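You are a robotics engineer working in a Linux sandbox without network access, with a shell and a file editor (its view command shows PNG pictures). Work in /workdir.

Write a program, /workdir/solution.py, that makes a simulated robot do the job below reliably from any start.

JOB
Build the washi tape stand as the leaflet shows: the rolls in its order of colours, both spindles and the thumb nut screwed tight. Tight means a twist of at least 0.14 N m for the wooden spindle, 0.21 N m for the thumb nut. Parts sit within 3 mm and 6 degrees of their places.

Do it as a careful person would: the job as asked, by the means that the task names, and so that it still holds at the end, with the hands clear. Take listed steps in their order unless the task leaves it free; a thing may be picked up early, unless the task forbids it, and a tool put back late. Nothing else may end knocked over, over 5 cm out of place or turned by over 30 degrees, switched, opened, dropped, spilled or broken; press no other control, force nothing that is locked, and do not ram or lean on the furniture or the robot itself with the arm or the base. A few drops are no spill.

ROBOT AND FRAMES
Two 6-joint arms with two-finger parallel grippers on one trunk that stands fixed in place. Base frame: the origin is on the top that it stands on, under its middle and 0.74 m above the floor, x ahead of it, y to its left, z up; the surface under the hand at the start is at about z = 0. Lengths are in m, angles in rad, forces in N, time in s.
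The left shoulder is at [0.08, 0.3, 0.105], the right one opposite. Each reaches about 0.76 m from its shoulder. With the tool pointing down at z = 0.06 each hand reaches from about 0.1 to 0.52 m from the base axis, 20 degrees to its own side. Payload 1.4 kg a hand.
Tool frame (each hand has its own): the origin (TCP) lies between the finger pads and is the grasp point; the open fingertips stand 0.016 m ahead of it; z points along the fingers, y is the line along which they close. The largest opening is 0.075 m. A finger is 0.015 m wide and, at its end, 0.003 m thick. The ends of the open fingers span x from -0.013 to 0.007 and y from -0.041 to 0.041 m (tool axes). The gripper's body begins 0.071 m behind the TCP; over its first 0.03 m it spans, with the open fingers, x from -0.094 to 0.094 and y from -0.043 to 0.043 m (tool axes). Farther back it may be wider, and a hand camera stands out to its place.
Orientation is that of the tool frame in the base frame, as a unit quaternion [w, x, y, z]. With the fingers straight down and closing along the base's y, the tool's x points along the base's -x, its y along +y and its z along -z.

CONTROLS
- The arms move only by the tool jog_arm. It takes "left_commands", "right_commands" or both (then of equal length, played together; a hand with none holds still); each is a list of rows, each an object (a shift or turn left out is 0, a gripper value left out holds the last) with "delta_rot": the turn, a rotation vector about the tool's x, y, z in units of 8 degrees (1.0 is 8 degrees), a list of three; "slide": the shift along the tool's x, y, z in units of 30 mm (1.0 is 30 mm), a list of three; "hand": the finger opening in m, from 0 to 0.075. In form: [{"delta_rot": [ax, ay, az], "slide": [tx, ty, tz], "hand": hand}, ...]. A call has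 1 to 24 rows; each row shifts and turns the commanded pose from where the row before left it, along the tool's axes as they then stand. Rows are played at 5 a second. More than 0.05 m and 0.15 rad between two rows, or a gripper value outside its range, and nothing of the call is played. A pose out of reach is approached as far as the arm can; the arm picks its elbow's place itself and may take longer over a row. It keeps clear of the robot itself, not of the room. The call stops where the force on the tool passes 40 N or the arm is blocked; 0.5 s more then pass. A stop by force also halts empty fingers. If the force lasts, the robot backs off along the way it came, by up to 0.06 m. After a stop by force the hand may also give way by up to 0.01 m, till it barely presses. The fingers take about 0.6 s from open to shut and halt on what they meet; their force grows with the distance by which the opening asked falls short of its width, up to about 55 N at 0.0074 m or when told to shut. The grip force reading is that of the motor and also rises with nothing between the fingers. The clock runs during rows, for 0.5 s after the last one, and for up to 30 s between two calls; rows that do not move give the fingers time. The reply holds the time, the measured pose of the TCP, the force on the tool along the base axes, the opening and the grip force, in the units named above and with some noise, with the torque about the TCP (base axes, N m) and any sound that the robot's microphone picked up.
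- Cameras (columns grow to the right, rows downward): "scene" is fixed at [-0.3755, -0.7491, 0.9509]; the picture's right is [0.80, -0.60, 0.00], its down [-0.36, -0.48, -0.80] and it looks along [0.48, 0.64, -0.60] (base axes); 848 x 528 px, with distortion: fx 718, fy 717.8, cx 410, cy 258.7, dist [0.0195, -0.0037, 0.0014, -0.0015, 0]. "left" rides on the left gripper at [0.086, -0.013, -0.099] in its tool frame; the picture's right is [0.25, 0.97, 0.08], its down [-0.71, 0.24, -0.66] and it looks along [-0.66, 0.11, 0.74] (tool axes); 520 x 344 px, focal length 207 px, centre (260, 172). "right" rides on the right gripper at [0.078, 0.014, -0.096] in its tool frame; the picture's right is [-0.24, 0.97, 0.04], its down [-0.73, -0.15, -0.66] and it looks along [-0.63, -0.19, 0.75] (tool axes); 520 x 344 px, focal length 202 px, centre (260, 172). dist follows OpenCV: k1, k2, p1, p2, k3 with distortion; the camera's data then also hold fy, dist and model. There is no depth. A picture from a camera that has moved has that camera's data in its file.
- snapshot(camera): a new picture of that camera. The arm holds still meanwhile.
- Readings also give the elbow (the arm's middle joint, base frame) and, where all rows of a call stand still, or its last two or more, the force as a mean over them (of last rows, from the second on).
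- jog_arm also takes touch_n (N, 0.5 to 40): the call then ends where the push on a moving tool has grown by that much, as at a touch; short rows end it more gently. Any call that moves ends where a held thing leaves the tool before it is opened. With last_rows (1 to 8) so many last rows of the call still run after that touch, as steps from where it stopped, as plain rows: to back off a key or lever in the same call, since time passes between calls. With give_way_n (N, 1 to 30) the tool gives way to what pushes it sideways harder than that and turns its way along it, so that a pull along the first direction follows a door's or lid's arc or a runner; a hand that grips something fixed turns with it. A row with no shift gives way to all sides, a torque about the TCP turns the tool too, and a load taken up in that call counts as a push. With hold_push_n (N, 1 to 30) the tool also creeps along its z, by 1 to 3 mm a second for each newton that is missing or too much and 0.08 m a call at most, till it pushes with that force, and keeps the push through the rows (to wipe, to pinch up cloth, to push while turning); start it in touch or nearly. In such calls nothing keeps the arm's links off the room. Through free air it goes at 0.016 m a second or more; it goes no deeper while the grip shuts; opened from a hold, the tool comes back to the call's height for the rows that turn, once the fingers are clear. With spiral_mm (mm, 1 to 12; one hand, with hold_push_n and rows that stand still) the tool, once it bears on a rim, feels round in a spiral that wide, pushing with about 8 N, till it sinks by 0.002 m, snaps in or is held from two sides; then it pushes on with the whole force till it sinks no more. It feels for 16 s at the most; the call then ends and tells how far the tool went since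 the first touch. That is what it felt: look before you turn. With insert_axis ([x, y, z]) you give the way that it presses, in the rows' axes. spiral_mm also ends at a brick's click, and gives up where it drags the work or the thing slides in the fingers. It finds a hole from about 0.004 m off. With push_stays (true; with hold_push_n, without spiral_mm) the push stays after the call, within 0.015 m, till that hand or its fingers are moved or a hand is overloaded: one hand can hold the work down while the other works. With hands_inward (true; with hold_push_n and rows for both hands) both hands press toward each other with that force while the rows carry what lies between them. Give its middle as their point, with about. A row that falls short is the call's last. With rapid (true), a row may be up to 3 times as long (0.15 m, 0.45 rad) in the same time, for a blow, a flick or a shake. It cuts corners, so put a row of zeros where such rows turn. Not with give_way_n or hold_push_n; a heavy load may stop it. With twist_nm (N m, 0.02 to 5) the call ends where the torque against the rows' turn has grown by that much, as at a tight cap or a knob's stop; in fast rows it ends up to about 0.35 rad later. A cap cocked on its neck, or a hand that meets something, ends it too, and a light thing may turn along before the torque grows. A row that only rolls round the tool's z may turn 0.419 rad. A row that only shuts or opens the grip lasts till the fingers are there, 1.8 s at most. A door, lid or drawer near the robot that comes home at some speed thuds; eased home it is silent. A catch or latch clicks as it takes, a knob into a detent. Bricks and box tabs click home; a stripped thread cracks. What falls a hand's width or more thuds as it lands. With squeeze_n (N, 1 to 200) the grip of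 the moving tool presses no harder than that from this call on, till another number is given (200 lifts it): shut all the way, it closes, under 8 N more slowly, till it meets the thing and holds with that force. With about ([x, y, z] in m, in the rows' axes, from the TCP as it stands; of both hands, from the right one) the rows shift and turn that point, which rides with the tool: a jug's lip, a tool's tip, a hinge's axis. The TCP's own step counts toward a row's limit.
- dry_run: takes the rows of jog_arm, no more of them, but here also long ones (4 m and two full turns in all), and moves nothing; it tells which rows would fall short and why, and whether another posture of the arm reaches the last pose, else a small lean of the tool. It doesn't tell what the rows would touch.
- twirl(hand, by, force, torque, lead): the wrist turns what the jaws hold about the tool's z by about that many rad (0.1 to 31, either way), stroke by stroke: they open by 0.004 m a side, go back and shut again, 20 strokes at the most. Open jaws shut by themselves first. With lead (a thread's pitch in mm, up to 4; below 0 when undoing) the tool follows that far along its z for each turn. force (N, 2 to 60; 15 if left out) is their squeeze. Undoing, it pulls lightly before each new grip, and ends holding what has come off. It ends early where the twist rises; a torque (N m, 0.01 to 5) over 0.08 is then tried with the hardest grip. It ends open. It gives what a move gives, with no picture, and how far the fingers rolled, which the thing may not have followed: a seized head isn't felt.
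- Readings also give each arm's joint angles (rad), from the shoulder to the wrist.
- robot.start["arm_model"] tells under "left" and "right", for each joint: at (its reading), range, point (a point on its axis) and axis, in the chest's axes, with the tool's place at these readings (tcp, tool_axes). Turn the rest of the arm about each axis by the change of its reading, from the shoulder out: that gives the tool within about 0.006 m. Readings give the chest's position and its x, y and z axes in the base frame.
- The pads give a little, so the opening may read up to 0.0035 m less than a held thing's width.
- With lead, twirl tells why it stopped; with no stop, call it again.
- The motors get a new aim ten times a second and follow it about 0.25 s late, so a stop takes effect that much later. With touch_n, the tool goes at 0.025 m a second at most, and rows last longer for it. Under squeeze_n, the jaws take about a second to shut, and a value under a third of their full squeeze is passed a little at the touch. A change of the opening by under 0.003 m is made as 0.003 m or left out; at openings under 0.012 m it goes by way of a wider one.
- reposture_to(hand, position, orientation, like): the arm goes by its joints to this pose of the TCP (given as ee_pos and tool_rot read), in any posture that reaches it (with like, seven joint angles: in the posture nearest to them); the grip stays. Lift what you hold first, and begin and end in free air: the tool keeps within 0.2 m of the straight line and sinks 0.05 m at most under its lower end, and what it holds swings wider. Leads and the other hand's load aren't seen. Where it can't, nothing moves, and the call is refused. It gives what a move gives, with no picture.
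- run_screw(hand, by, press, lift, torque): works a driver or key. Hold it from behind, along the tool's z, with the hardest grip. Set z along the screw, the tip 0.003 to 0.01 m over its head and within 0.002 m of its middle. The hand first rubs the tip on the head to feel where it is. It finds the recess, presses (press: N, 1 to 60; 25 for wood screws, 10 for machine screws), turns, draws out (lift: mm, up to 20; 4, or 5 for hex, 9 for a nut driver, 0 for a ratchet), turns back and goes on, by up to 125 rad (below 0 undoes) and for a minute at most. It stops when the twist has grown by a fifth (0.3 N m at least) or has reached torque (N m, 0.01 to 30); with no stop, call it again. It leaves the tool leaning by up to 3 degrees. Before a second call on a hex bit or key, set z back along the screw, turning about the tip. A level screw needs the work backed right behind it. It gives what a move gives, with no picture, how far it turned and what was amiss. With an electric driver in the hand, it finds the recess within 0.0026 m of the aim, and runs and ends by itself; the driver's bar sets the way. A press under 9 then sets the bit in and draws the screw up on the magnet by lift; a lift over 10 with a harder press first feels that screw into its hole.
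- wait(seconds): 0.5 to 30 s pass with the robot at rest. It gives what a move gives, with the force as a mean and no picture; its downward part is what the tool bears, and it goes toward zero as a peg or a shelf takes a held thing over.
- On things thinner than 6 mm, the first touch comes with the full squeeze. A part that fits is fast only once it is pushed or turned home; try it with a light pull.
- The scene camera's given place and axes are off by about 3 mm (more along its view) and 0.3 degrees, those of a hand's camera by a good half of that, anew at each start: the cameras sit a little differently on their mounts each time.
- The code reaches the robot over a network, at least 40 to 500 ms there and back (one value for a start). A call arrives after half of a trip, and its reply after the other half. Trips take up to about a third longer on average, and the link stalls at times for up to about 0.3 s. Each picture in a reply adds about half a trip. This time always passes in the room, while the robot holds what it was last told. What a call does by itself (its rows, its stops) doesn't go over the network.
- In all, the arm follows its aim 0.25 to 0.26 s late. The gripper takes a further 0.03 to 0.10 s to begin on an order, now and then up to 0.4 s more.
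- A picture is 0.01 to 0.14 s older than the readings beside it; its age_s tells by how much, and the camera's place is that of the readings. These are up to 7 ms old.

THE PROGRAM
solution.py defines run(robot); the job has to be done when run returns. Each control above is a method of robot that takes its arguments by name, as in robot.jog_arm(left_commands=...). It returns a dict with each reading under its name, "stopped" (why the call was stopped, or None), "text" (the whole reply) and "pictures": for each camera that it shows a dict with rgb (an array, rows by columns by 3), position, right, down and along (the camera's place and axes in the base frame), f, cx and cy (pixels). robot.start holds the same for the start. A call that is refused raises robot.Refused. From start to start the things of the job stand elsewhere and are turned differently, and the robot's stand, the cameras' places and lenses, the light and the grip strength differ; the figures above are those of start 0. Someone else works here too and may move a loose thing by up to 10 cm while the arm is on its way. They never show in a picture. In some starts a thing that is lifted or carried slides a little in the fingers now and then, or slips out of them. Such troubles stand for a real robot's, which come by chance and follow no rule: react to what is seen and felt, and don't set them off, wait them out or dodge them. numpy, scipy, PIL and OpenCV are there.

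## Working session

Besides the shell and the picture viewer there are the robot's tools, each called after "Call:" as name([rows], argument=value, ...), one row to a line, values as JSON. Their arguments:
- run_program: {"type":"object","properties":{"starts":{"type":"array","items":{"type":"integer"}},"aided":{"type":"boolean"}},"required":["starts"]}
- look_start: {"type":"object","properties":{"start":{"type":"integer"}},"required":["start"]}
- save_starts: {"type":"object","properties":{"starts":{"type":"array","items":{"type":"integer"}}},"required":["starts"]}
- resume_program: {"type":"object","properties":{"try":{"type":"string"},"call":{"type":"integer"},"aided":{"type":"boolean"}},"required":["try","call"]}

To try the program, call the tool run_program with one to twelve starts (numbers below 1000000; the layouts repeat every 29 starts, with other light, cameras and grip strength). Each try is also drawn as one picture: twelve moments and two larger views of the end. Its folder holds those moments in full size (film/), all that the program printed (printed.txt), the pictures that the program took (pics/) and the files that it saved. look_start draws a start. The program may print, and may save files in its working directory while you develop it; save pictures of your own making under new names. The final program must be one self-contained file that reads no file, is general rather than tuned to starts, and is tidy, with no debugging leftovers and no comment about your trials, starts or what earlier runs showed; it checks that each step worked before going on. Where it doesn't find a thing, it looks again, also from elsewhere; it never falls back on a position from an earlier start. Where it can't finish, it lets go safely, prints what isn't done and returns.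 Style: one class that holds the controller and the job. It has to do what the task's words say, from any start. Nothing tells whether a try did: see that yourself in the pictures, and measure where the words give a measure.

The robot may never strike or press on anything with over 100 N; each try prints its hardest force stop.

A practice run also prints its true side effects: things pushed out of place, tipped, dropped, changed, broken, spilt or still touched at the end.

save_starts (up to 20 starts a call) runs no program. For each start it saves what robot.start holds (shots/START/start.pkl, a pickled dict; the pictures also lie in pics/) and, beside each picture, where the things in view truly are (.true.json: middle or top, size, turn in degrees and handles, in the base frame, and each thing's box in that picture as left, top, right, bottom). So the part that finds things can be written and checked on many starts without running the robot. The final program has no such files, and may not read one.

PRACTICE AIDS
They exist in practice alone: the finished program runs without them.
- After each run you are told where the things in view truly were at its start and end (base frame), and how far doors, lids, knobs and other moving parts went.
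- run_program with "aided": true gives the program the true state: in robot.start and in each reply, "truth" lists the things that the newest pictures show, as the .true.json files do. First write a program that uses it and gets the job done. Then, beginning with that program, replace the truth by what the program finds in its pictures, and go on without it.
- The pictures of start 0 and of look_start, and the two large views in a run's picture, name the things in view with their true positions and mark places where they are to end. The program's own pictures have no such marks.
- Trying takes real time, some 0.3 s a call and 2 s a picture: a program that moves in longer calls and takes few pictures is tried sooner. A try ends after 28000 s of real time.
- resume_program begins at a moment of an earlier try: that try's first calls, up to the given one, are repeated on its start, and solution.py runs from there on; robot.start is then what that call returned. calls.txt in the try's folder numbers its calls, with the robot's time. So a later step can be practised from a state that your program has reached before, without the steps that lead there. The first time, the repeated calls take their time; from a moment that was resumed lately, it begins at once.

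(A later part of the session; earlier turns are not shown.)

```bash
cd /workdir && ls && wc -l src/*.py && cat src/a_head.py src/b_ctrl.py
```

```text
__pycache__
bf.py
build.py
c1.py
c2.py
c3.py
c4.py
c5.py
core.py
d1.py
d2.py
d3.py
d4.py
de.py
de2.py
de3.py
dev.py
e1.py
e2.py
e3.py
e4.py
ed.py
f1.py
f2.py
final.py
full.py
g1.py
g10.py
g11.py
g12.py
g13.py
g14.py
g15.py
g2.py
g3.py
g4.py
g5.py
g6.py
g7.py
g8.py
g9.py
gd.py
gd2.py
gd3.py
gd4.py
gd5.py
jl.py
lib0.py
ln.py
lu.py
mktruth.py
mont.py
mv.py
o.sh
ov.py
par.sh
pics
plot.py
rp.py
runs
s.sh
sh.py
shots
smoke.py
solution.py
src
st.py
start0
t1.py
t2.py
t3.py
tmp
tr.py
tx.py
v1.py
v2.py
v3.py
v4.py
v5.py
v6.py
vis0.py
w1.py
w2.py
x1.py
x2.py
x3.py
x4.py
xs.py
  327 src/a_head.py
  306 src/b_ctrl.py
  255 src/c_see.py
  138 src/d_find.py
  217 src/e_move.py
  140 src/f_survey.py
  118 src/g_carry.py
  298 src/h_mount.py
 1799 total
"""Builds the washi tape stand of the leaflet.

The parts are found by fitting their outlines to the pictures. One Kalman filter holds the parts' poses together with
the errors of the arms' readings and of the cameras' mounts, so that every picture also calibrates the robot.
All poses are in the table frame: the base frame, shifted so that the table top is z = 0.
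"""
from contextlib import contextmanager, suppress
from itertools import product
from types import SimpleNamespace as Record

import cv2
import numpy as np
from scipy.spatial.transform import Rotation

# The kit, in metres.
PLATE_HALF = (0.080, 0.035)
PLATE_TOP = 0.018
LABEL_HALF = 0.030
ROD_TOP = 0.1015
STUD_TOP = 0.027
STUD_OFFSET = 0.048
SPINDLE_RADIUS = 0.014
SPINDLE_SHOULDER = 0.064
SPINDLE_LENGTH = 0.073
TUBE_RADIUS = 0.007
TUBE_LENGTH = 0.0645
ROLL_RADIUS = 0.022
ROLL_HEIGHT = 0.015
CORE_RADIUS = 0.0165
BAR_HALF = (0.065, 0.014)
BAR_HEIGHT = 0.010
NUT_RADIUS = 0.0136
NUT_HEIGHT = 0.014
THREAD_PITCH = 0.0008
THREAD_LENGTH = 0.006
SPINDLE_TWIST = 0.14
NUT_TWIST = 0.21

# The leaflet's rolls from the bottom up, as (left, right) for someone who faces the label on the base.
ROLL_LAYERS = (("red", "teal"), ("orange", "blue"), ("yellow", "purple"), ("green", "pink"))
# The height over which a hand is clear of all that may stand on the table.
ABOVE_ALL = ROD_TOP + 0.015
# Hues in degrees, in a picture that is balanced so that the table is grey.
HUES = {"red": 5, "orange": 26, "yellow": 52, "green": 124, "teal": 182, "blue": 227, "purple": 273, "pink": 338,
        "wood": 35, "brass": 43}

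# The part of the table that is mapped, and how near the leaflets behind the kit are taken to stand until they are seen.
CELL = 0.004
TABLE = np.mgrid[-0.04:0.68:CELL, -0.36:0.68:CELL, 0:1][..., 0].transpose(1, 2, 0)
NEAREST_WALL = 0.41
CLUTTER_HEIGHT = 0.04

GAMMA = 1.6
# The shares of a part's outline that have to lie on edges for it to count as seen, and below which it counts as missed.
MATCH, MISMATCH = 0.6, 0.45

UP = np.array([0.0, 0.0, 1.0])
TOOL_DOWN = np.diag([-1.0, 1.0, -1.0])
FINGERTIP = 0.016
FULL_OPENING = 0.075
# The point between the pads, in the tool frame, that is put on a part's axis.
PINCH = np.array([-0.001, 0.0, 0.009])
# For each kind of part: its width in the jaws, how high up it is pinched, and how hard (N). To be put down elsewhere,
# it may also be pinched at some shifts along its length.
GRIPS = {"spindle": Record(width=0.028, height=0.050, squeeze=40, shifts=(0, -0.018, -0.036)),
         "tube": Record(width=0.014, height=0.040, squeeze=40, shifts=(0, 0.016)),
         "roll": Record(width=0.044, height=0.010, squeeze=20, shifts=(0,)),
         "bar": Record(width=0.028, height=0.0085, squeeze=40, shifts=(0, 0.025, -0.025, 0.05, -0.05)),
         "nut": Record(width=0.0275, height=0.010, squeeze=40, shifts=(0,))}
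# The angles between the tool and a part's axis that a grasp may have, and the turns about that axis.
TILTS = np.radians([way * tilt for tilt in (0, 7, 14, 21, 28, 35, 45, 52, 60, 70, 80, 90, 100, 115) for way in (1, -1)][1:])
TURN_STEP = np.pi / 12
# By how much each joint trails its aim through friction, and the play of the first joint (rad).
JOINT_LAG = np.array([0.004, 0.008, 0.01, 0.009, 0.007, 0.007])
SHOULDER_PLAY = 0.002
# With its elbow bent by less than this (rad), an arm cannot make fine moves.
LEAST_BEND = 0.55
# How well it is known where the robot stops a hand that nears its own body.
BODY_DOUBT = 0.016

# An arm's share of the filter state, and the spread of each entry before anything has been seen.
OFFSET, STAND, MOUNT, FLEX, SLACK = slice(0, 6), slice(6, 12), slice(12, 18), slice(18, 24), slice(24, 30)
ARM_SPREAD = np.array([0.02, 0.02, 0.03, 0.05, 0.05, 0.08,
                       0.01, 0.01, 0.01, 0.015, 0.015, 0.015,
                       0.002, 0.002, 0.005, 0.004, 0.004, 0.004,
                       1e-6, 0.001, 0.002, 0.008, 0.02, 0.008,
                       0.001, 0.0007, 0.0007, 0.0015, 0.0015, 0.0015])
SCENE_SPREAD = np.array([0.004, 0.004, 0.008, 0.006, 0.006, 0.006])


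def spin(vector):
    """The rotation matrix of a rotation vector."""
    return Rotation.from_rotvec(np.array(vector, float)).as_matrix()


def rotation_vector(matrix):
    return Rotation.from_matrix(matrix).as_rotvec()


def about(axis, angle):
    """Rotation matrices about the x, y or z axis, for one angle or an array of them."""
    k = "xyz".index(axis)
    i, j = (k + 1) % 3, (k + 2) % 3
    matrix = np.zeros(np.shape(angle) + (3, 3))
    matrix[..., k, k] = 1
    matrix[..., i, i] = matrix[..., j, j] = np.cos(angle)
    matrix[..., j, i] = np.sin(angle)
    matrix[..., i, j] = -np.sin(angle)
    return matrix


def length(vectors):
    return np.sqrt(np.einsum("...i,...i", vectors, vectors))


def unit(vectors):
    return vectors / (length(vectors)[..., None] + 1e-12)


def wrap(angle):
    return (angle + np.pi) % (2 * np.pi) - np.pi


def heading(vector):
    return np.arctan2(vector[..., 1], vector[..., 0])


def twists(origin, axes, point):
    """How `point` shifts and turns as a frame at `origin` shifts along and turns about its `axes` (6 x 6)."""
    return np.block([[axes, np.cross(axes.T, point - origin).T], [np.zeros((3, 3)), axes]])


def sweep(profile, half=(0.0, 0.0), at=0.0, marked=()):
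    """Edge samples of the surface that a (radius, height) profile sweeps round an upright axis or a rectangle.

    A row holds the point, its stretch of the edge, the normals of the two faces that meet there, and the way in which
    it gets darker across the edge. That last is set only at the `marked` corners of the profile, which show even
    where they are no part of the silhouette.
    """
    centres, angles = [], []
    corners = np.array([[1, 1], [-1, 1], [-1, -1], [1, -1], [1, 1]]) * half
    for k in range(4):
        for angle in np.linspace(0, np.pi / 2, 3 if half[0] else 12, endpoint=False):
            centres.append(corners[k])
            angles.append(k * np.pi / 2 + angle)
        for share in np.linspace(0, 1, int(length(corners[k + 1] - corners[k]) / 0.003), endpoint=False):
            centres.append(corners[k] + share * (corners[k + 1] - corners[k]))
            angles.append((k + 1) * np.pi / 2)
    centres = np.c_[centres, np.zeros(len(angles))] + [at, 0, 0]
    radial = np.c_[np.cos(angles), np.sin(angles), np.zeros(len(angles))]
    profile = np.array(profile, float)
    slopes = unit(np.diff(profile, axis=0))
    rings = [centres + r * radial + z * UP for r, z in profile]
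    faces = [dz * radial - dr * UP for dr, dz in slopes]
    rows = []
    for i in range(1, len(profile) - 1):
        stretch = (np.roll(rings[i], -1, 0) - np.roll(rings[i], 1, 0)) / 2
        wall = faces[i] if abs(slopes[i, 1]) > abs(slopes[i - 1, 1]) else faces[i - 1]
        rows.append(np.stack([rings[i], stretch, faces[i - 1], faces[i], unit(wall * [1, 1, 0]) * (i in marked)], 1))
    for i, face in enumerate(faces):
        count = int(np.ceil((profile[i + 1, 1] - profile[i, 1]) / 0.003)) if slopes[i, 1] > 0.1 else 0
        sides = unit(face + np.roll(face, 1, 0)), unit(face + np.roll(face, -1, 0))
        for k in range(count):
            stretch = (rings[i + 1] - rings[i]) / count
            rows.append(np.stack([rings[i] + (k + 0.5) * stretch, stretch, *sides, 0 * face], 1))
    return np.concatenate(rows)


def hole(radius, height, at=0.0):
    """The rim of a hole in a top face."""
    return sweep([(radius + 0.001, height), (radius, height), (0, height - 0.0001)], at=at, marked=[1])


def border(radius, height):
    """The circle in a top face at which a part's colour ends. It is marked twice over, and counts as silhouette."""
    return hole(radius, height) * np.c_[[1, 1, 1, 1, 2]]


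def solid(low, high, radius, half=(0.0, 0.0), at=(0.0, 0.0), bore=-1.0):
    """An upright cylinder, ring or box."""
    return Record(low=low, high=high, radius=radius, half=np.array(half), at=np.array(at), bore=bore)


def distance_to(solids, points):
    """The signed distance from points to the nearest of some solids."""
    nearest = np.full(points.shape[:-1], np.inf)
    for body in solids:
        beyond = np.abs(points[..., :2] - body.at) - body.half
        out = length(np.maximum(beyond, 0)) + np.minimum(np.maximum(beyond[..., 0], beyond[..., 1]), 0)
        side = np.maximum(out - body.radius, body.bore - out)
        end = np.maximum(body.low - points[..., 2], points[..., 2] - body.high)
        inside = np.minimum(np.maximum(side, end), 0)
        nearest = np.minimum(nearest, np.hypot(np.maximum(side, 0), np.maximum(end, 0)) + inside)
    return nearest


def shape(edges, solids):
    edges = np.concatenate(edges)
    height = max(body.high for body in solids)
    middle = UP * (edges[:, 0, 2].min() + edges[:, 0, 2].max()) / 2
    size = max(length(edges[:, 0] - middle).max(), height - middle[2])
    return Record(edges=edges, solids=solids, height=height, middle=middle, size=size)


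def drum(radius, top, bottom=0.0, half=(0.0, 0.0), marked=(2,)):
    return sweep([(radius - 0.001, bottom), (radius, bottom), (radius, top), (radius - 0.001, top)], half, marked=marked)


def plate():
    """The edges of the base, without those that the pale label on one of its sides may blur."""
    edges = drum(0, PLATE_TOP - 0.0003, 0.0033, np.subtract(PLATE_HALF, 0.0003), marked=())
    return edges[(np.abs(edges[:, 0, 0]) > LABEL_HALF + 0.002) | (edges[:, 0, 2] > 0.01)]


# Each part has its origin in the middle of its underside, as it sits in the finished stand.
SHAPES = {
    "base": shape([plate()],
                  [solid(0.003, PLATE_TOP, 0, PLATE_HALF), solid(0, ROD_TOP, 0.003),
                   solid(0, STUD_TOP, 0.003, at=(STUD_OFFSET, 0)), solid(0, STUD_TOP, 0.003, at=(-STUD_OFFSET, 0))]),
    "spindle": shape([sweep([(0.0035, 0.001), (0.0035, 0), (SPINDLE_RADIUS, 0), (SPINDLE_RADIUS, 0.060),
                             (0.011, SPINDLE_SHOULDER), (0.0035, SPINDLE_SHOULDER), (0.0035, 0.0715),
                             (0.002, SPINDLE_LENGTH), (0, SPINDLE_LENGTH)], marked=[1])],
                     [solid(0, 0.060, SPINDLE_RADIUS), solid(0, SPINDLE_SHOULDER, 0.011),
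                      solid(0, SPINDLE_LENGTH, 0.0035)]),
    "tube": shape([drum(TUBE_RADIUS, TUBE_LENGTH), hole(0.003, TUBE_LENGTH)], [solid(0, TUBE_LENGTH, TUBE_RADIUS)]),
    "roll": shape([drum(ROLL_RADIUS, ROLL_HEIGHT, marked=()), border(CORE_RADIUS, ROLL_HEIGHT)],
                  [solid(0, ROLL_HEIGHT, ROLL_RADIUS, bore=0.015)]),
    "bar": shape([drum(0, BAR_HEIGHT, half=BAR_HALF), hole(0.003, BAR_HEIGHT),
                  hole(0.0043, BAR_HEIGHT, STUD_OFFSET), hole(0.0043, BAR_HEIGHT, -STUD_OFFSET)],
                 [solid(0, BAR_HEIGHT, 0, BAR_HALF)]),
    "nut": shape([drum(NUT_RADIUS, NUT_HEIGHT, 0.004), hole(0.0029, NUT_HEIGHT)], [solid(0, NUT_HEIGHT, NUT_RADIUS)]),
}
# The robot's trunk, and the (height, radius, half sides) of the solids that make up an arm's foot.
TRUNK = [solid(0, 0.07, 0.055), solid(0, 0.115, 0.038), solid(0, 0.2, 0.035, at=(-0.02, 0)),
         solid(0, 0.6, 0.045, at=(-0.07, 0))]
FOOT = [(0.054, 0.005, (0.03, 0.096)), (0.116, 0.055, (0, 0)), (0.15, 0.036, (0, 0))]


def seat(x, z, entry, play, clear=0.0, twist=0.0):
    """A part's place in the base's frame.

    The part goes on over a top at the height `entry`, for which it has to be lined up to within `play`. Below `clear`
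    nothing can catch it any more. If it is screwed on, it is tight at `twist`.
    """
    return Record(x=x, z=z, entry=entry, play=play, clear=clear, twist=twist)


def finger_section(z):
    """A finger's thickness and how far it flares toward the tool's -x, at a place along the tool's z."""
    thickness = np.interp(z, [-0.045, -0.0075, FINGERTIP], [0.0255, 0.008, 0.003])
    flare = np.interp(z, [-0.055, -0.04, -0.02, 0, FINGERTIP], [0.09, 0.055, 0.03, 0.014, 0.005])
    return thickness, flare


def inside_gripper(points, gap, margin):
    """Whether points in the tool frame lie in the fingers or in the gripper's body."""
    x, y, z = points[..., 0], np.abs(points[..., 1]), points[..., 2]
    thickness, flare = finger_section(z)
    finger = (z < FINGERTIP + margin) & (y > gap / 2 - margin) & (y < gap / 2 + thickness + margin)
    body = (z < -0.057 + margin) & (y < 0.045 + margin)
    return (finger | body) & (x < 0.007 + margin) & (x > -flare - margin)


def gripper_hull(gap, side):
    """Balls that cover a gripper with its camera and wrist, as rows of (x, y, z, radius) in the tool frame."""
    balls = [(-0.044, 0, z, 0.044) for z in (-0.12, -0.16, -0.2)]
    balls += [(0.084 + u, -0.014 * side + y, -0.104 + u, 0.015) for u in (-0.03, -0.01, 0.01) for y in (-0.012, 0.012)]
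    balls += [(x, y, -0.064, 0.009) for x in np.linspace(-0.088, 0.004, 9) for y in np.linspace(-0.039, 0.039, 8)]
    for z in (FINGERTIP, 0.008, 0, -0.009, -0.018, -0.027, -0.036, -0.045, -0.054):
        thickness, flare = min(0.003 + 0.37 * (FINGERTIP - z), 0.026), 0.005 + 1.22 * (FINGERTIP - z)
        across = gap / 2 + np.linspace(0, thickness, 2 + (thickness > 0.012))
        balls += [(x, y, z, 0.04 * (FINGERTIP - z)) for x in np.linspace(-flare, 0.006, int(flare / 0.009) + 2)
                  for y in np.r_[across, -across]]
    return np.array(balls)


def project(view, points):
    """The pixels (column, row) at which a view shows points."""
    local = (points - view.p) @ view.R
    flat = local[..., :2] / np.maximum(local[..., 2:], 1e-3)
    if view.dist is not None:
        k1, k2, p1, p2, k3 = view.dist
        x, y = flat[..., 0], flat[..., 1]
        r2 = np.minimum(x * x + y * y, 2.0)
        gain = 1 + r2 * (k1 + r2 * (k2 + r2 * k3))
        flat = np.stack([x * gain + 2 * p1 * x * y + p2 * (r2 + 2 * x * x),
                         y * gain + p1 * (r2 + 2 * y * y) + 2 * p2 * x * y], -1)
    return flat * view.focal + view.centre


def cast(view, pixels, height):
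    """Where the rays through pixels meet a level plane."""
    flat = (pixels - view.centre) / view.focal
    for _ in range(1 if view.dist is None else 3):
        rays = np.concatenate([flat, np.ones_like(flat[..., :1])], -1) @ view.R.T
        flat = flat + (pixels - project(view, view.p + rays)) / view.focal
    return view.p + rays * (height - view.p[2]) / np.minimum(rays[..., 2:], -0.02)
< truncated lines 396-457 >
...self.floor = ABOVE_ALL
        self.wall = np.full(TABLE.shape[1], NEAREST_WALL)
        self.bare = np.zeros(TABLE.shape[:2], bool)
        self.random = np.random.default_rng(0)
        self._read(robot.start)
        self.cameras = {name: self._describe_camera(arm) for name, arm in self.arms.items()}

    def _make_arm(self, name, index):
        """An arm's geometry, taken from the robot's model, and its changing state."""
        model = self.robot.start["arm_model"][name]
        joints = [0, 1, 3, 4, 5, 6]
        chest = np.array(self.robot.start["chest position"])
        q, points = np.array(model["at"])[joints], np.array(model["point"])[joints] + chest
        side = 1 if name == "left" else -1
        links = np.diff(points, axis=0) @ about("z", -side * q[0])
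        pitch = q[1] + q[2] + q[3]
        arm = Record(name=name, side=side, limits=np.array(model["range"])[joints],
                     origin=np.array([*points[0, :2], points[1, 2]]), shoulder=links[0, 0], upper=length(links[1]),
                     fore=length(links[2]), crook=q[1] + q[2] - np.arctan2(links[2, 0], links[2, 2]),
                     wrist=links[3] @ [np.sin(pitch), 0, np.cos(pitch)], tool=np.zeros(3),
                     slot=slice(index * len(ARM_SPREAD), (index + 1) * len(ARM_SPREAD)),
                     q=q, aim=None, moves=np.zeros(6), lag=JOINT_LAG, play=0.0, gap=FULL_OPENING, twist=0.0, pull=0.0, held=None)
        wrist, axes = self._forward(arm, q)[:2]
        arm.tool = (model["tcp"] + chest - wrist) @ axes
        return arm

    def _make_part(self, name, kind, colour, place):
        """A part's pose (p, R) is given in the frame of its carrier: an arm, the base, or None for the table."""
        first = self.scene_slot.stop + 6 * len(self.parts)
        part = Record(name=name, kind=kind, colour=colour, shape=SHAPES[kind], slot=slice(first, first + 6),
                      opening=GRIPS[kind].width + 0.014 if kind in GRIPS else None,
                      seat=place, p=None, R=np.eye(3), carrier=None, misses=0)
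        self.parts.append(part)
        return part

    # ---------------------------------------------------------------- kinematics

    @staticmethod
    def _forward(arm, q):
        """The tool's pose as the robot reads it, and each joint's point and axis, for joint angles q."""
        turret = about("z", -arm.side * q[..., 0])
        points = [arm.origin + 0 * turret[..., 0], arm.origin + arm.shoulder * turret[..., 0]]
        pitch = q[..., 1] + q[..., 2] + q[..., 3]
        for link, angle in ((arm.upper, q[..., 1]), (arm.fore, q[..., 1] + q[..., 2] - arm.crook), (arm.wrist, pitch)):
            points.append(points[-1] + link * (turret @ about("y", angle))[..., 2])
        pitched = turret @ about("y", pitch - np.pi)
        leaned = pitched @ about("x", arm.side * (q[..., 4] - np.pi / 2))
        R = leaned @ about("z", arm.side * q[..., 5]) @ TOOL_DOWN
        axes = [-arm.side * turret[..., 2], *[turret[..., 1]] * 3, arm.side * pitched[..., 0], arm.side * leaned[..., 2]]
        return points[-1] + R @ arm.tool, R, np.stack(points + points[-1:], -2), np.stack(axes, -2)

    @staticmethod
    def _inverse(arm, p, R):
        """The joint angles for a tool pose as the robot reads it. Out of reach, the elbow is beyond its range."""
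        wrist = p - R @ arm.tool - arm.origin
        azimuth = heading(wrist)
        local = about("z", -azimuth) @ R @ TOOL_DOWN
        pitch = np.pi + np.arctan2(local[..., 0, 2], local[..., 2, 2])
        lean = np.arcsin(np.clip(-local[..., 1, 2], -1, 1))
        roll = np.arctan2(local[..., 1, 0], local[..., 1, 1])
        out = length(wrist[..., :2]) - arm.shoulder - arm.wrist * np.sin(pitch)
        up = wrist[..., 2] - arm.wrist * np.cos(pitch)
        bend = np.arccos(np.clip((out ** 2 + up ** 2 - arm.upper ** 2 - arm.fore ** 2) / (2 * arm.upper * arm.fore),
                                 -1, 1))
        shoulder = np.arctan2(out, up) - np.arctan2(arm.fore * np.sin(bend), arm.upper + arm.fore * np.cos(bend))
        elbow = np.where(bend > 0.05, bend + arm.crook, -1.0)
        return np.stack([-arm.side * azimuth, shoulder, elbow, pitch - shoulder - elbow,
                         np.pi / 2 + arm.side * lean, arm.side * roll], -1)

    @staticmethod
    def _leeway(arm, q):
        """How far joint angles are from the nearest end of a range; negative beyond it."""
        return np.minimum(q - arm.limits[:, 0], arm.limits[:, 1] - q).min(-1)

    def _gravity_load(self, arm, q):
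        """Roughly the torque with which the arm's own weight bends each joint."""
        p, R, points, axes = self._forward(arm, q)
        links = (points[..., 1:4, :] + points[..., 2:5, :]) / 2
        centres = np.concatenate([links, points[..., 5:, :], (p + R @ [-0.045, 0, -0.09])[..., None, :]], -2)
        weights = 9.81 * np.triu(np.tile([1.5, 1.0, 0.5, 0.4, 0.7], (6, 1)), -1)
        levers = weights @ centres - weights.sum(1)[:, None] * points
        return axes[..., 1] * levers[..., 0] - axes[..., 0] * levers[..., 1]

    def _joint_errors(self, arm, q):
        errors = self.errors[arm.slot]
        return errors[OFFSET] + errors[SLACK] + errors[FLEX] * self._gravity_load(arm, q) + np.eye(6)[0] * arm.play

    def _true_arm(self, arm, q):
        """Like _forward, but where the arm truly is when its joints read q."""
        p, R, points, axes = self._forward(arm, q + self._joint_errors(arm, q))
        stand = self.errors[arm.slot][STAND]
        turn = spin(stand[3:])
        shift = arm.origin + stand[:3] - turn @ arm.origin
        return p @ turn.T + shift, turn @ R, points @ turn.T + shift, axes @ turn.T

    def _tool(self, arm):
        return self._true_arm(arm, arm.q)[:2]

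    def _joints_for(self, arm, p, R):
        """What the joints have to read for the tool to be truly at a pose."""
        stand = self.errors[arm.slot][STAND]
        turn = spin(stand[3:])
        q = self._inverse(arm, (p - arm.origin - stand[:3]) @ turn + arm.origin, turn.T @ R)
        return q - self._joint_errors(arm, q - self._joint_errors(arm, q))

    # ---------------------------------------------------------------- the filter

    def _doubt_calibration(self):
        spread = np.concatenate([ARM_SPREAD, ARM_SPREAD, SCENE_SPREAD])
        self._set_doubt(slice(0, len(spread)), np.diag(spread ** 2))

    def _set_doubt(self, slot, covariance):
        self.covariance[slot] = 0
        self.covariance[:, slot] = 0
        self.covariance[slot, slot] = covariance

    def _add_doubt(self, part, spread):
        self.covariance[part.slot, part.slot] += np.diag(np.square(spread))

    def _is_arm(self, carrier):
        return carrier is self.left or carrier is self.right

    def _frame(self, carrier):
        """The pose of an arm's tool, of a part, or of the table (None)."""
        if carrier is None:
            return np.zeros(3), np.eye(3)
        if self._is_arm(carrier):
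            return self._tool(carrier)
        p, R = self._frame(carrier.carrier)
        return p + R @ carrier.p, R @ carrier.R

    def _frame_motion(self, carrier, point):
        """How a point that is fixed in a carrier's frame shifts and turns with the filter's state."""
        if carrier is None:
            return np.zeros((6, len(self.covariance)))
        if not self._is_arm(carrier):
            motion = self._frame_motion(carrier.carrier, point)
            motion[:, carrier.slot] = twists(self._frame(carrier)[0], self._frame(carrier.carrier)[1], point)
            return motion
        points, axes = self._true_arm(carrier, carrier.q)[2:]
        joints = np.vstack([np.cross(axes, point - points).T, axes.T])
        motion = self._frame_motion(None, point)
        own = motion[:, carrier.slot]
        own[:, OFFSET] = own[:, SLACK] = joints
        own[:, FLEX] = joints * self._gravity_load(carrier, carrier.q)
        own[:, STAND] = twists(carrier.origin, np.eye(3), point)
        return motion

    def _relative_motion(self, view, part, point):
        """How a point of a part (or of the table) moves against a view's camera with the filter's state."""
        motion = self._frame_motion(part, point) - self._frame_motion(view.arm, point)
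        own = motion[:, view.arm.slot][:, MOUNT] if view.arm else motion[:, self.scene_slot]
        own -= twists(view.p, view.R, point)
        return motion

    def _place_camera(self, view):
        error = self.errors[view.arm.slot][MOUNT] if view.arm else self.errors[self.scene_slot]
        p, R = self._frame(view.arm)
        view.p = p + R @ (view.mount_p + view.mount_R @ error[:3])
        view.R = R @ view.mount_R @ spin(error[3:])

    def _learn(self, motion, information, pull):
        """The Kalman update for a measurement of `motion @ state`, given in information form."""
        cross = self.covariance @ motion.T
        gain = cross @ np.linalg.inv(np.eye(len(motion)) + information @ motion @ cross)
        change = gain @ pull
        self.covariance -= gain @ information @ cross.T
        self.covariance = (self.covariance + self.covariance.T) / 2
        self.errors += change[:len(self.errors)]
        for part in self._known_parts():
            part.p = part.p + change[part.slot][:3]
            part.R = spin(change[part.slot][3:]) @ part.R

    def _loosen(self, arm, travel):
        """The slack in the joints is forgotten as the arm moves on."""
        slot = slice(arm.slot.start + SLACK.start, arm.slot.stop)
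        kept = np.exp(-travel / 0.05)
        self.errors[slot] *= kept
        self.covariance[slot] *= kept
        self.covariance[:, slot] *= kept
        self.covariance[slot, slot] += np.diag((1 - kept ** 2) * ARM_SPREAD[SLACK] ** 2)

    def _known_parts(self):
        return [part for part in self.parts if part.p is not None and (part.carrier is not self.base or self.base.p is not None)]

    def _hand_over(self, part, carrier):
        """Let a part ride with another carrier from now on, at the place where it is."""
        p, R = self._frame(part)
        origin, axes = self._frame(carrier)
        change = np.eye(len(self.covariance))
        change[part.slot] = twists(p, axes, p).T @ (self._frame_motion(part, p) - self._frame_motion(carrier, p))
        self.covariance = change @ self.covariance @ change.T
        part.p, part.R, part.carrier = (p - origin) @ axes, axes.T @ R, carrier

    @staticmethod
    def _resting_doubt(kind, R, shift, turn):
        """The covariance of a part that rests on the table; a round part's turn about its own axis is left out."""
        round_upright = kind not in ("base", "bar") and abs(R[2, 2]) > 0.7
        return np.diag(np.square([shift, shift, 0.0002, 0.002, 0.002, 0.002 if round_upright else turn]))

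    def _rest(self, part, p, R, shift=0.02, turn=0.1):
        """Take a part to rest on the table near a pose."""
        part.p, part.R, part.carrier = p, R, None
        self._set_doubt(part.slot, self._resting_doubt(part.kind, R, shift, turn))

    def _seat(self, part, height):
        """Take a part to be on the axis of its seat, at about a height."""
        part.p, part.R, part.carrier = np.array([part.seat.x, 0, height]), np.eye(3), self.base
        self._set_doubt(part.slot, np.diag(np.square([part.seat.play, part.seat.play, 0.001, 0.005, 0.005, 0.005])))

    # ---------------------------------------------------------------- the controls

    def _read(self, reply):
        for name, arm in self.arms.items():
            w, x, y, z = reply[f"{name}_tool_rot"]
            q = self._inverse(arm, np.array(reply[f"{name}_ee_pos"]), Rotation.from_quat([x, y, z, w]).as_matrix())
            self._loosen(arm, np.abs(q - arm.q).max())
            arm.play = np.clip(arm.play + arm.q[0] - q[0], -SHOULDER_PLAY, SHOULDER_PLAY)
            arm.q, arm.gap = q, reply[f"{name}_finger_gap"]
            arm.twist, arm.pull = reply[f"{name}_moment"][2], -reply[f"{name}_wrist_force"][2]
            arm.force = np.array(reply[f"{name}_wrist_force"]) #D
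        return reply

    def _jog(self, arm, rows, **options):
        """Play rows on one arm, and give what the robot says to them. A stop raises a RuntimeError."""
        text = ""
        for first in range(0, len(rows), 24):
            reply = self._read(self.robot.jog_arm(**{f"{arm.name}_commands": rows[first:first + 24]}, **options))
            if reply["stopped"]:
                arm.aim, arm.moves = None, np.zeros(6)
                raise RuntimeError(f"the {arm.name} arm was stopped: {reply['stopped']}")
            text += reply["text"]
        return text

    def _rows(self, arm, postures, opening):
        """The rows that lead from the first of some postures through the others."""
        p, R = self._forward(arm, np.array(postures))[:2]
        turns = rotation_vector(R[:-1].transpose(0, 2, 1) @ R[1:])
        rows = [{"slide": (shift @ axes / 0.03).tolist(), "delta_rot": (turn / np.radians(8)).tolist()}
                for shift, axes, turn in zip(np.diff(p, axis=0), R, turns)]
        if opening is not None:
            rows[0]["hand"] = float(opening)
        return rows

    def _follow(self, arm, path, opening=None, pace=0.045, free=True, **options):
        """Go through joint angles, aiming beyond each by as much as the joints' friction will hold them back.

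        The rows are steps from the last aim, which is kept track of. Moves through `free` air refine it and the friction.
        """
        last = arm.q
        aims = [arm.q if arm.aim is None else arm.aim]
        for q in path:
            sense = np.sign(q - last) * (np.abs(q - last) > 0.0008)
            aim = np.clip(q + sense * arm.lag, *arm.limits.T)
            p, R = self._forward(arm, np.linspace(aims[-1], aim, 9))[:2]
            turn = length(rotation_vector(R[1:] @ R[:-1].transpose(0, 2, 1))).max()
            count = int(8 * max(length(np.diff(p, axis=0)).max() / pace, turn / (0.3 if options.get('rapid') else 0.14))) + 1
            aims.extend(np.linspace(aims[-1], aim, count + 1)[1:])
            last = q
        text = self._jog(arm, self._rows(arm, aims, opening), **options)
        short = length(self._forward(arm, arm.q)[0] - self._forward(arm, last)[0])
        arm.aim = aims[-1]
        if "leant on" in text:
            raise RuntimeError(f"the {arm.name} arm touched something")
        if "would meet" in text and short > 0.004:
            arm.aim, arm.moves = None, np.zeros(6)
            self.say('shied', short * 1e3) #D
            if short > 0.012:
                raise RuntimeError(f"the {arm.name} arm would meet the robot's body")
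        elif free:
            miss = np.clip(arm.q - last, -0.03, 0.03) * np.abs(sense)
            arm.moves += np.abs(sense)
            arm.aim = arm.aim + miss * np.maximum(1 / (arm.moves + 0.5), 0.2)
            arm.lag = np.clip(arm.lag - 0.06 * sense * miss * (arm.moves > 2), 0.4 * JOINT_LAG, 2 * JOINT_LAG)
```

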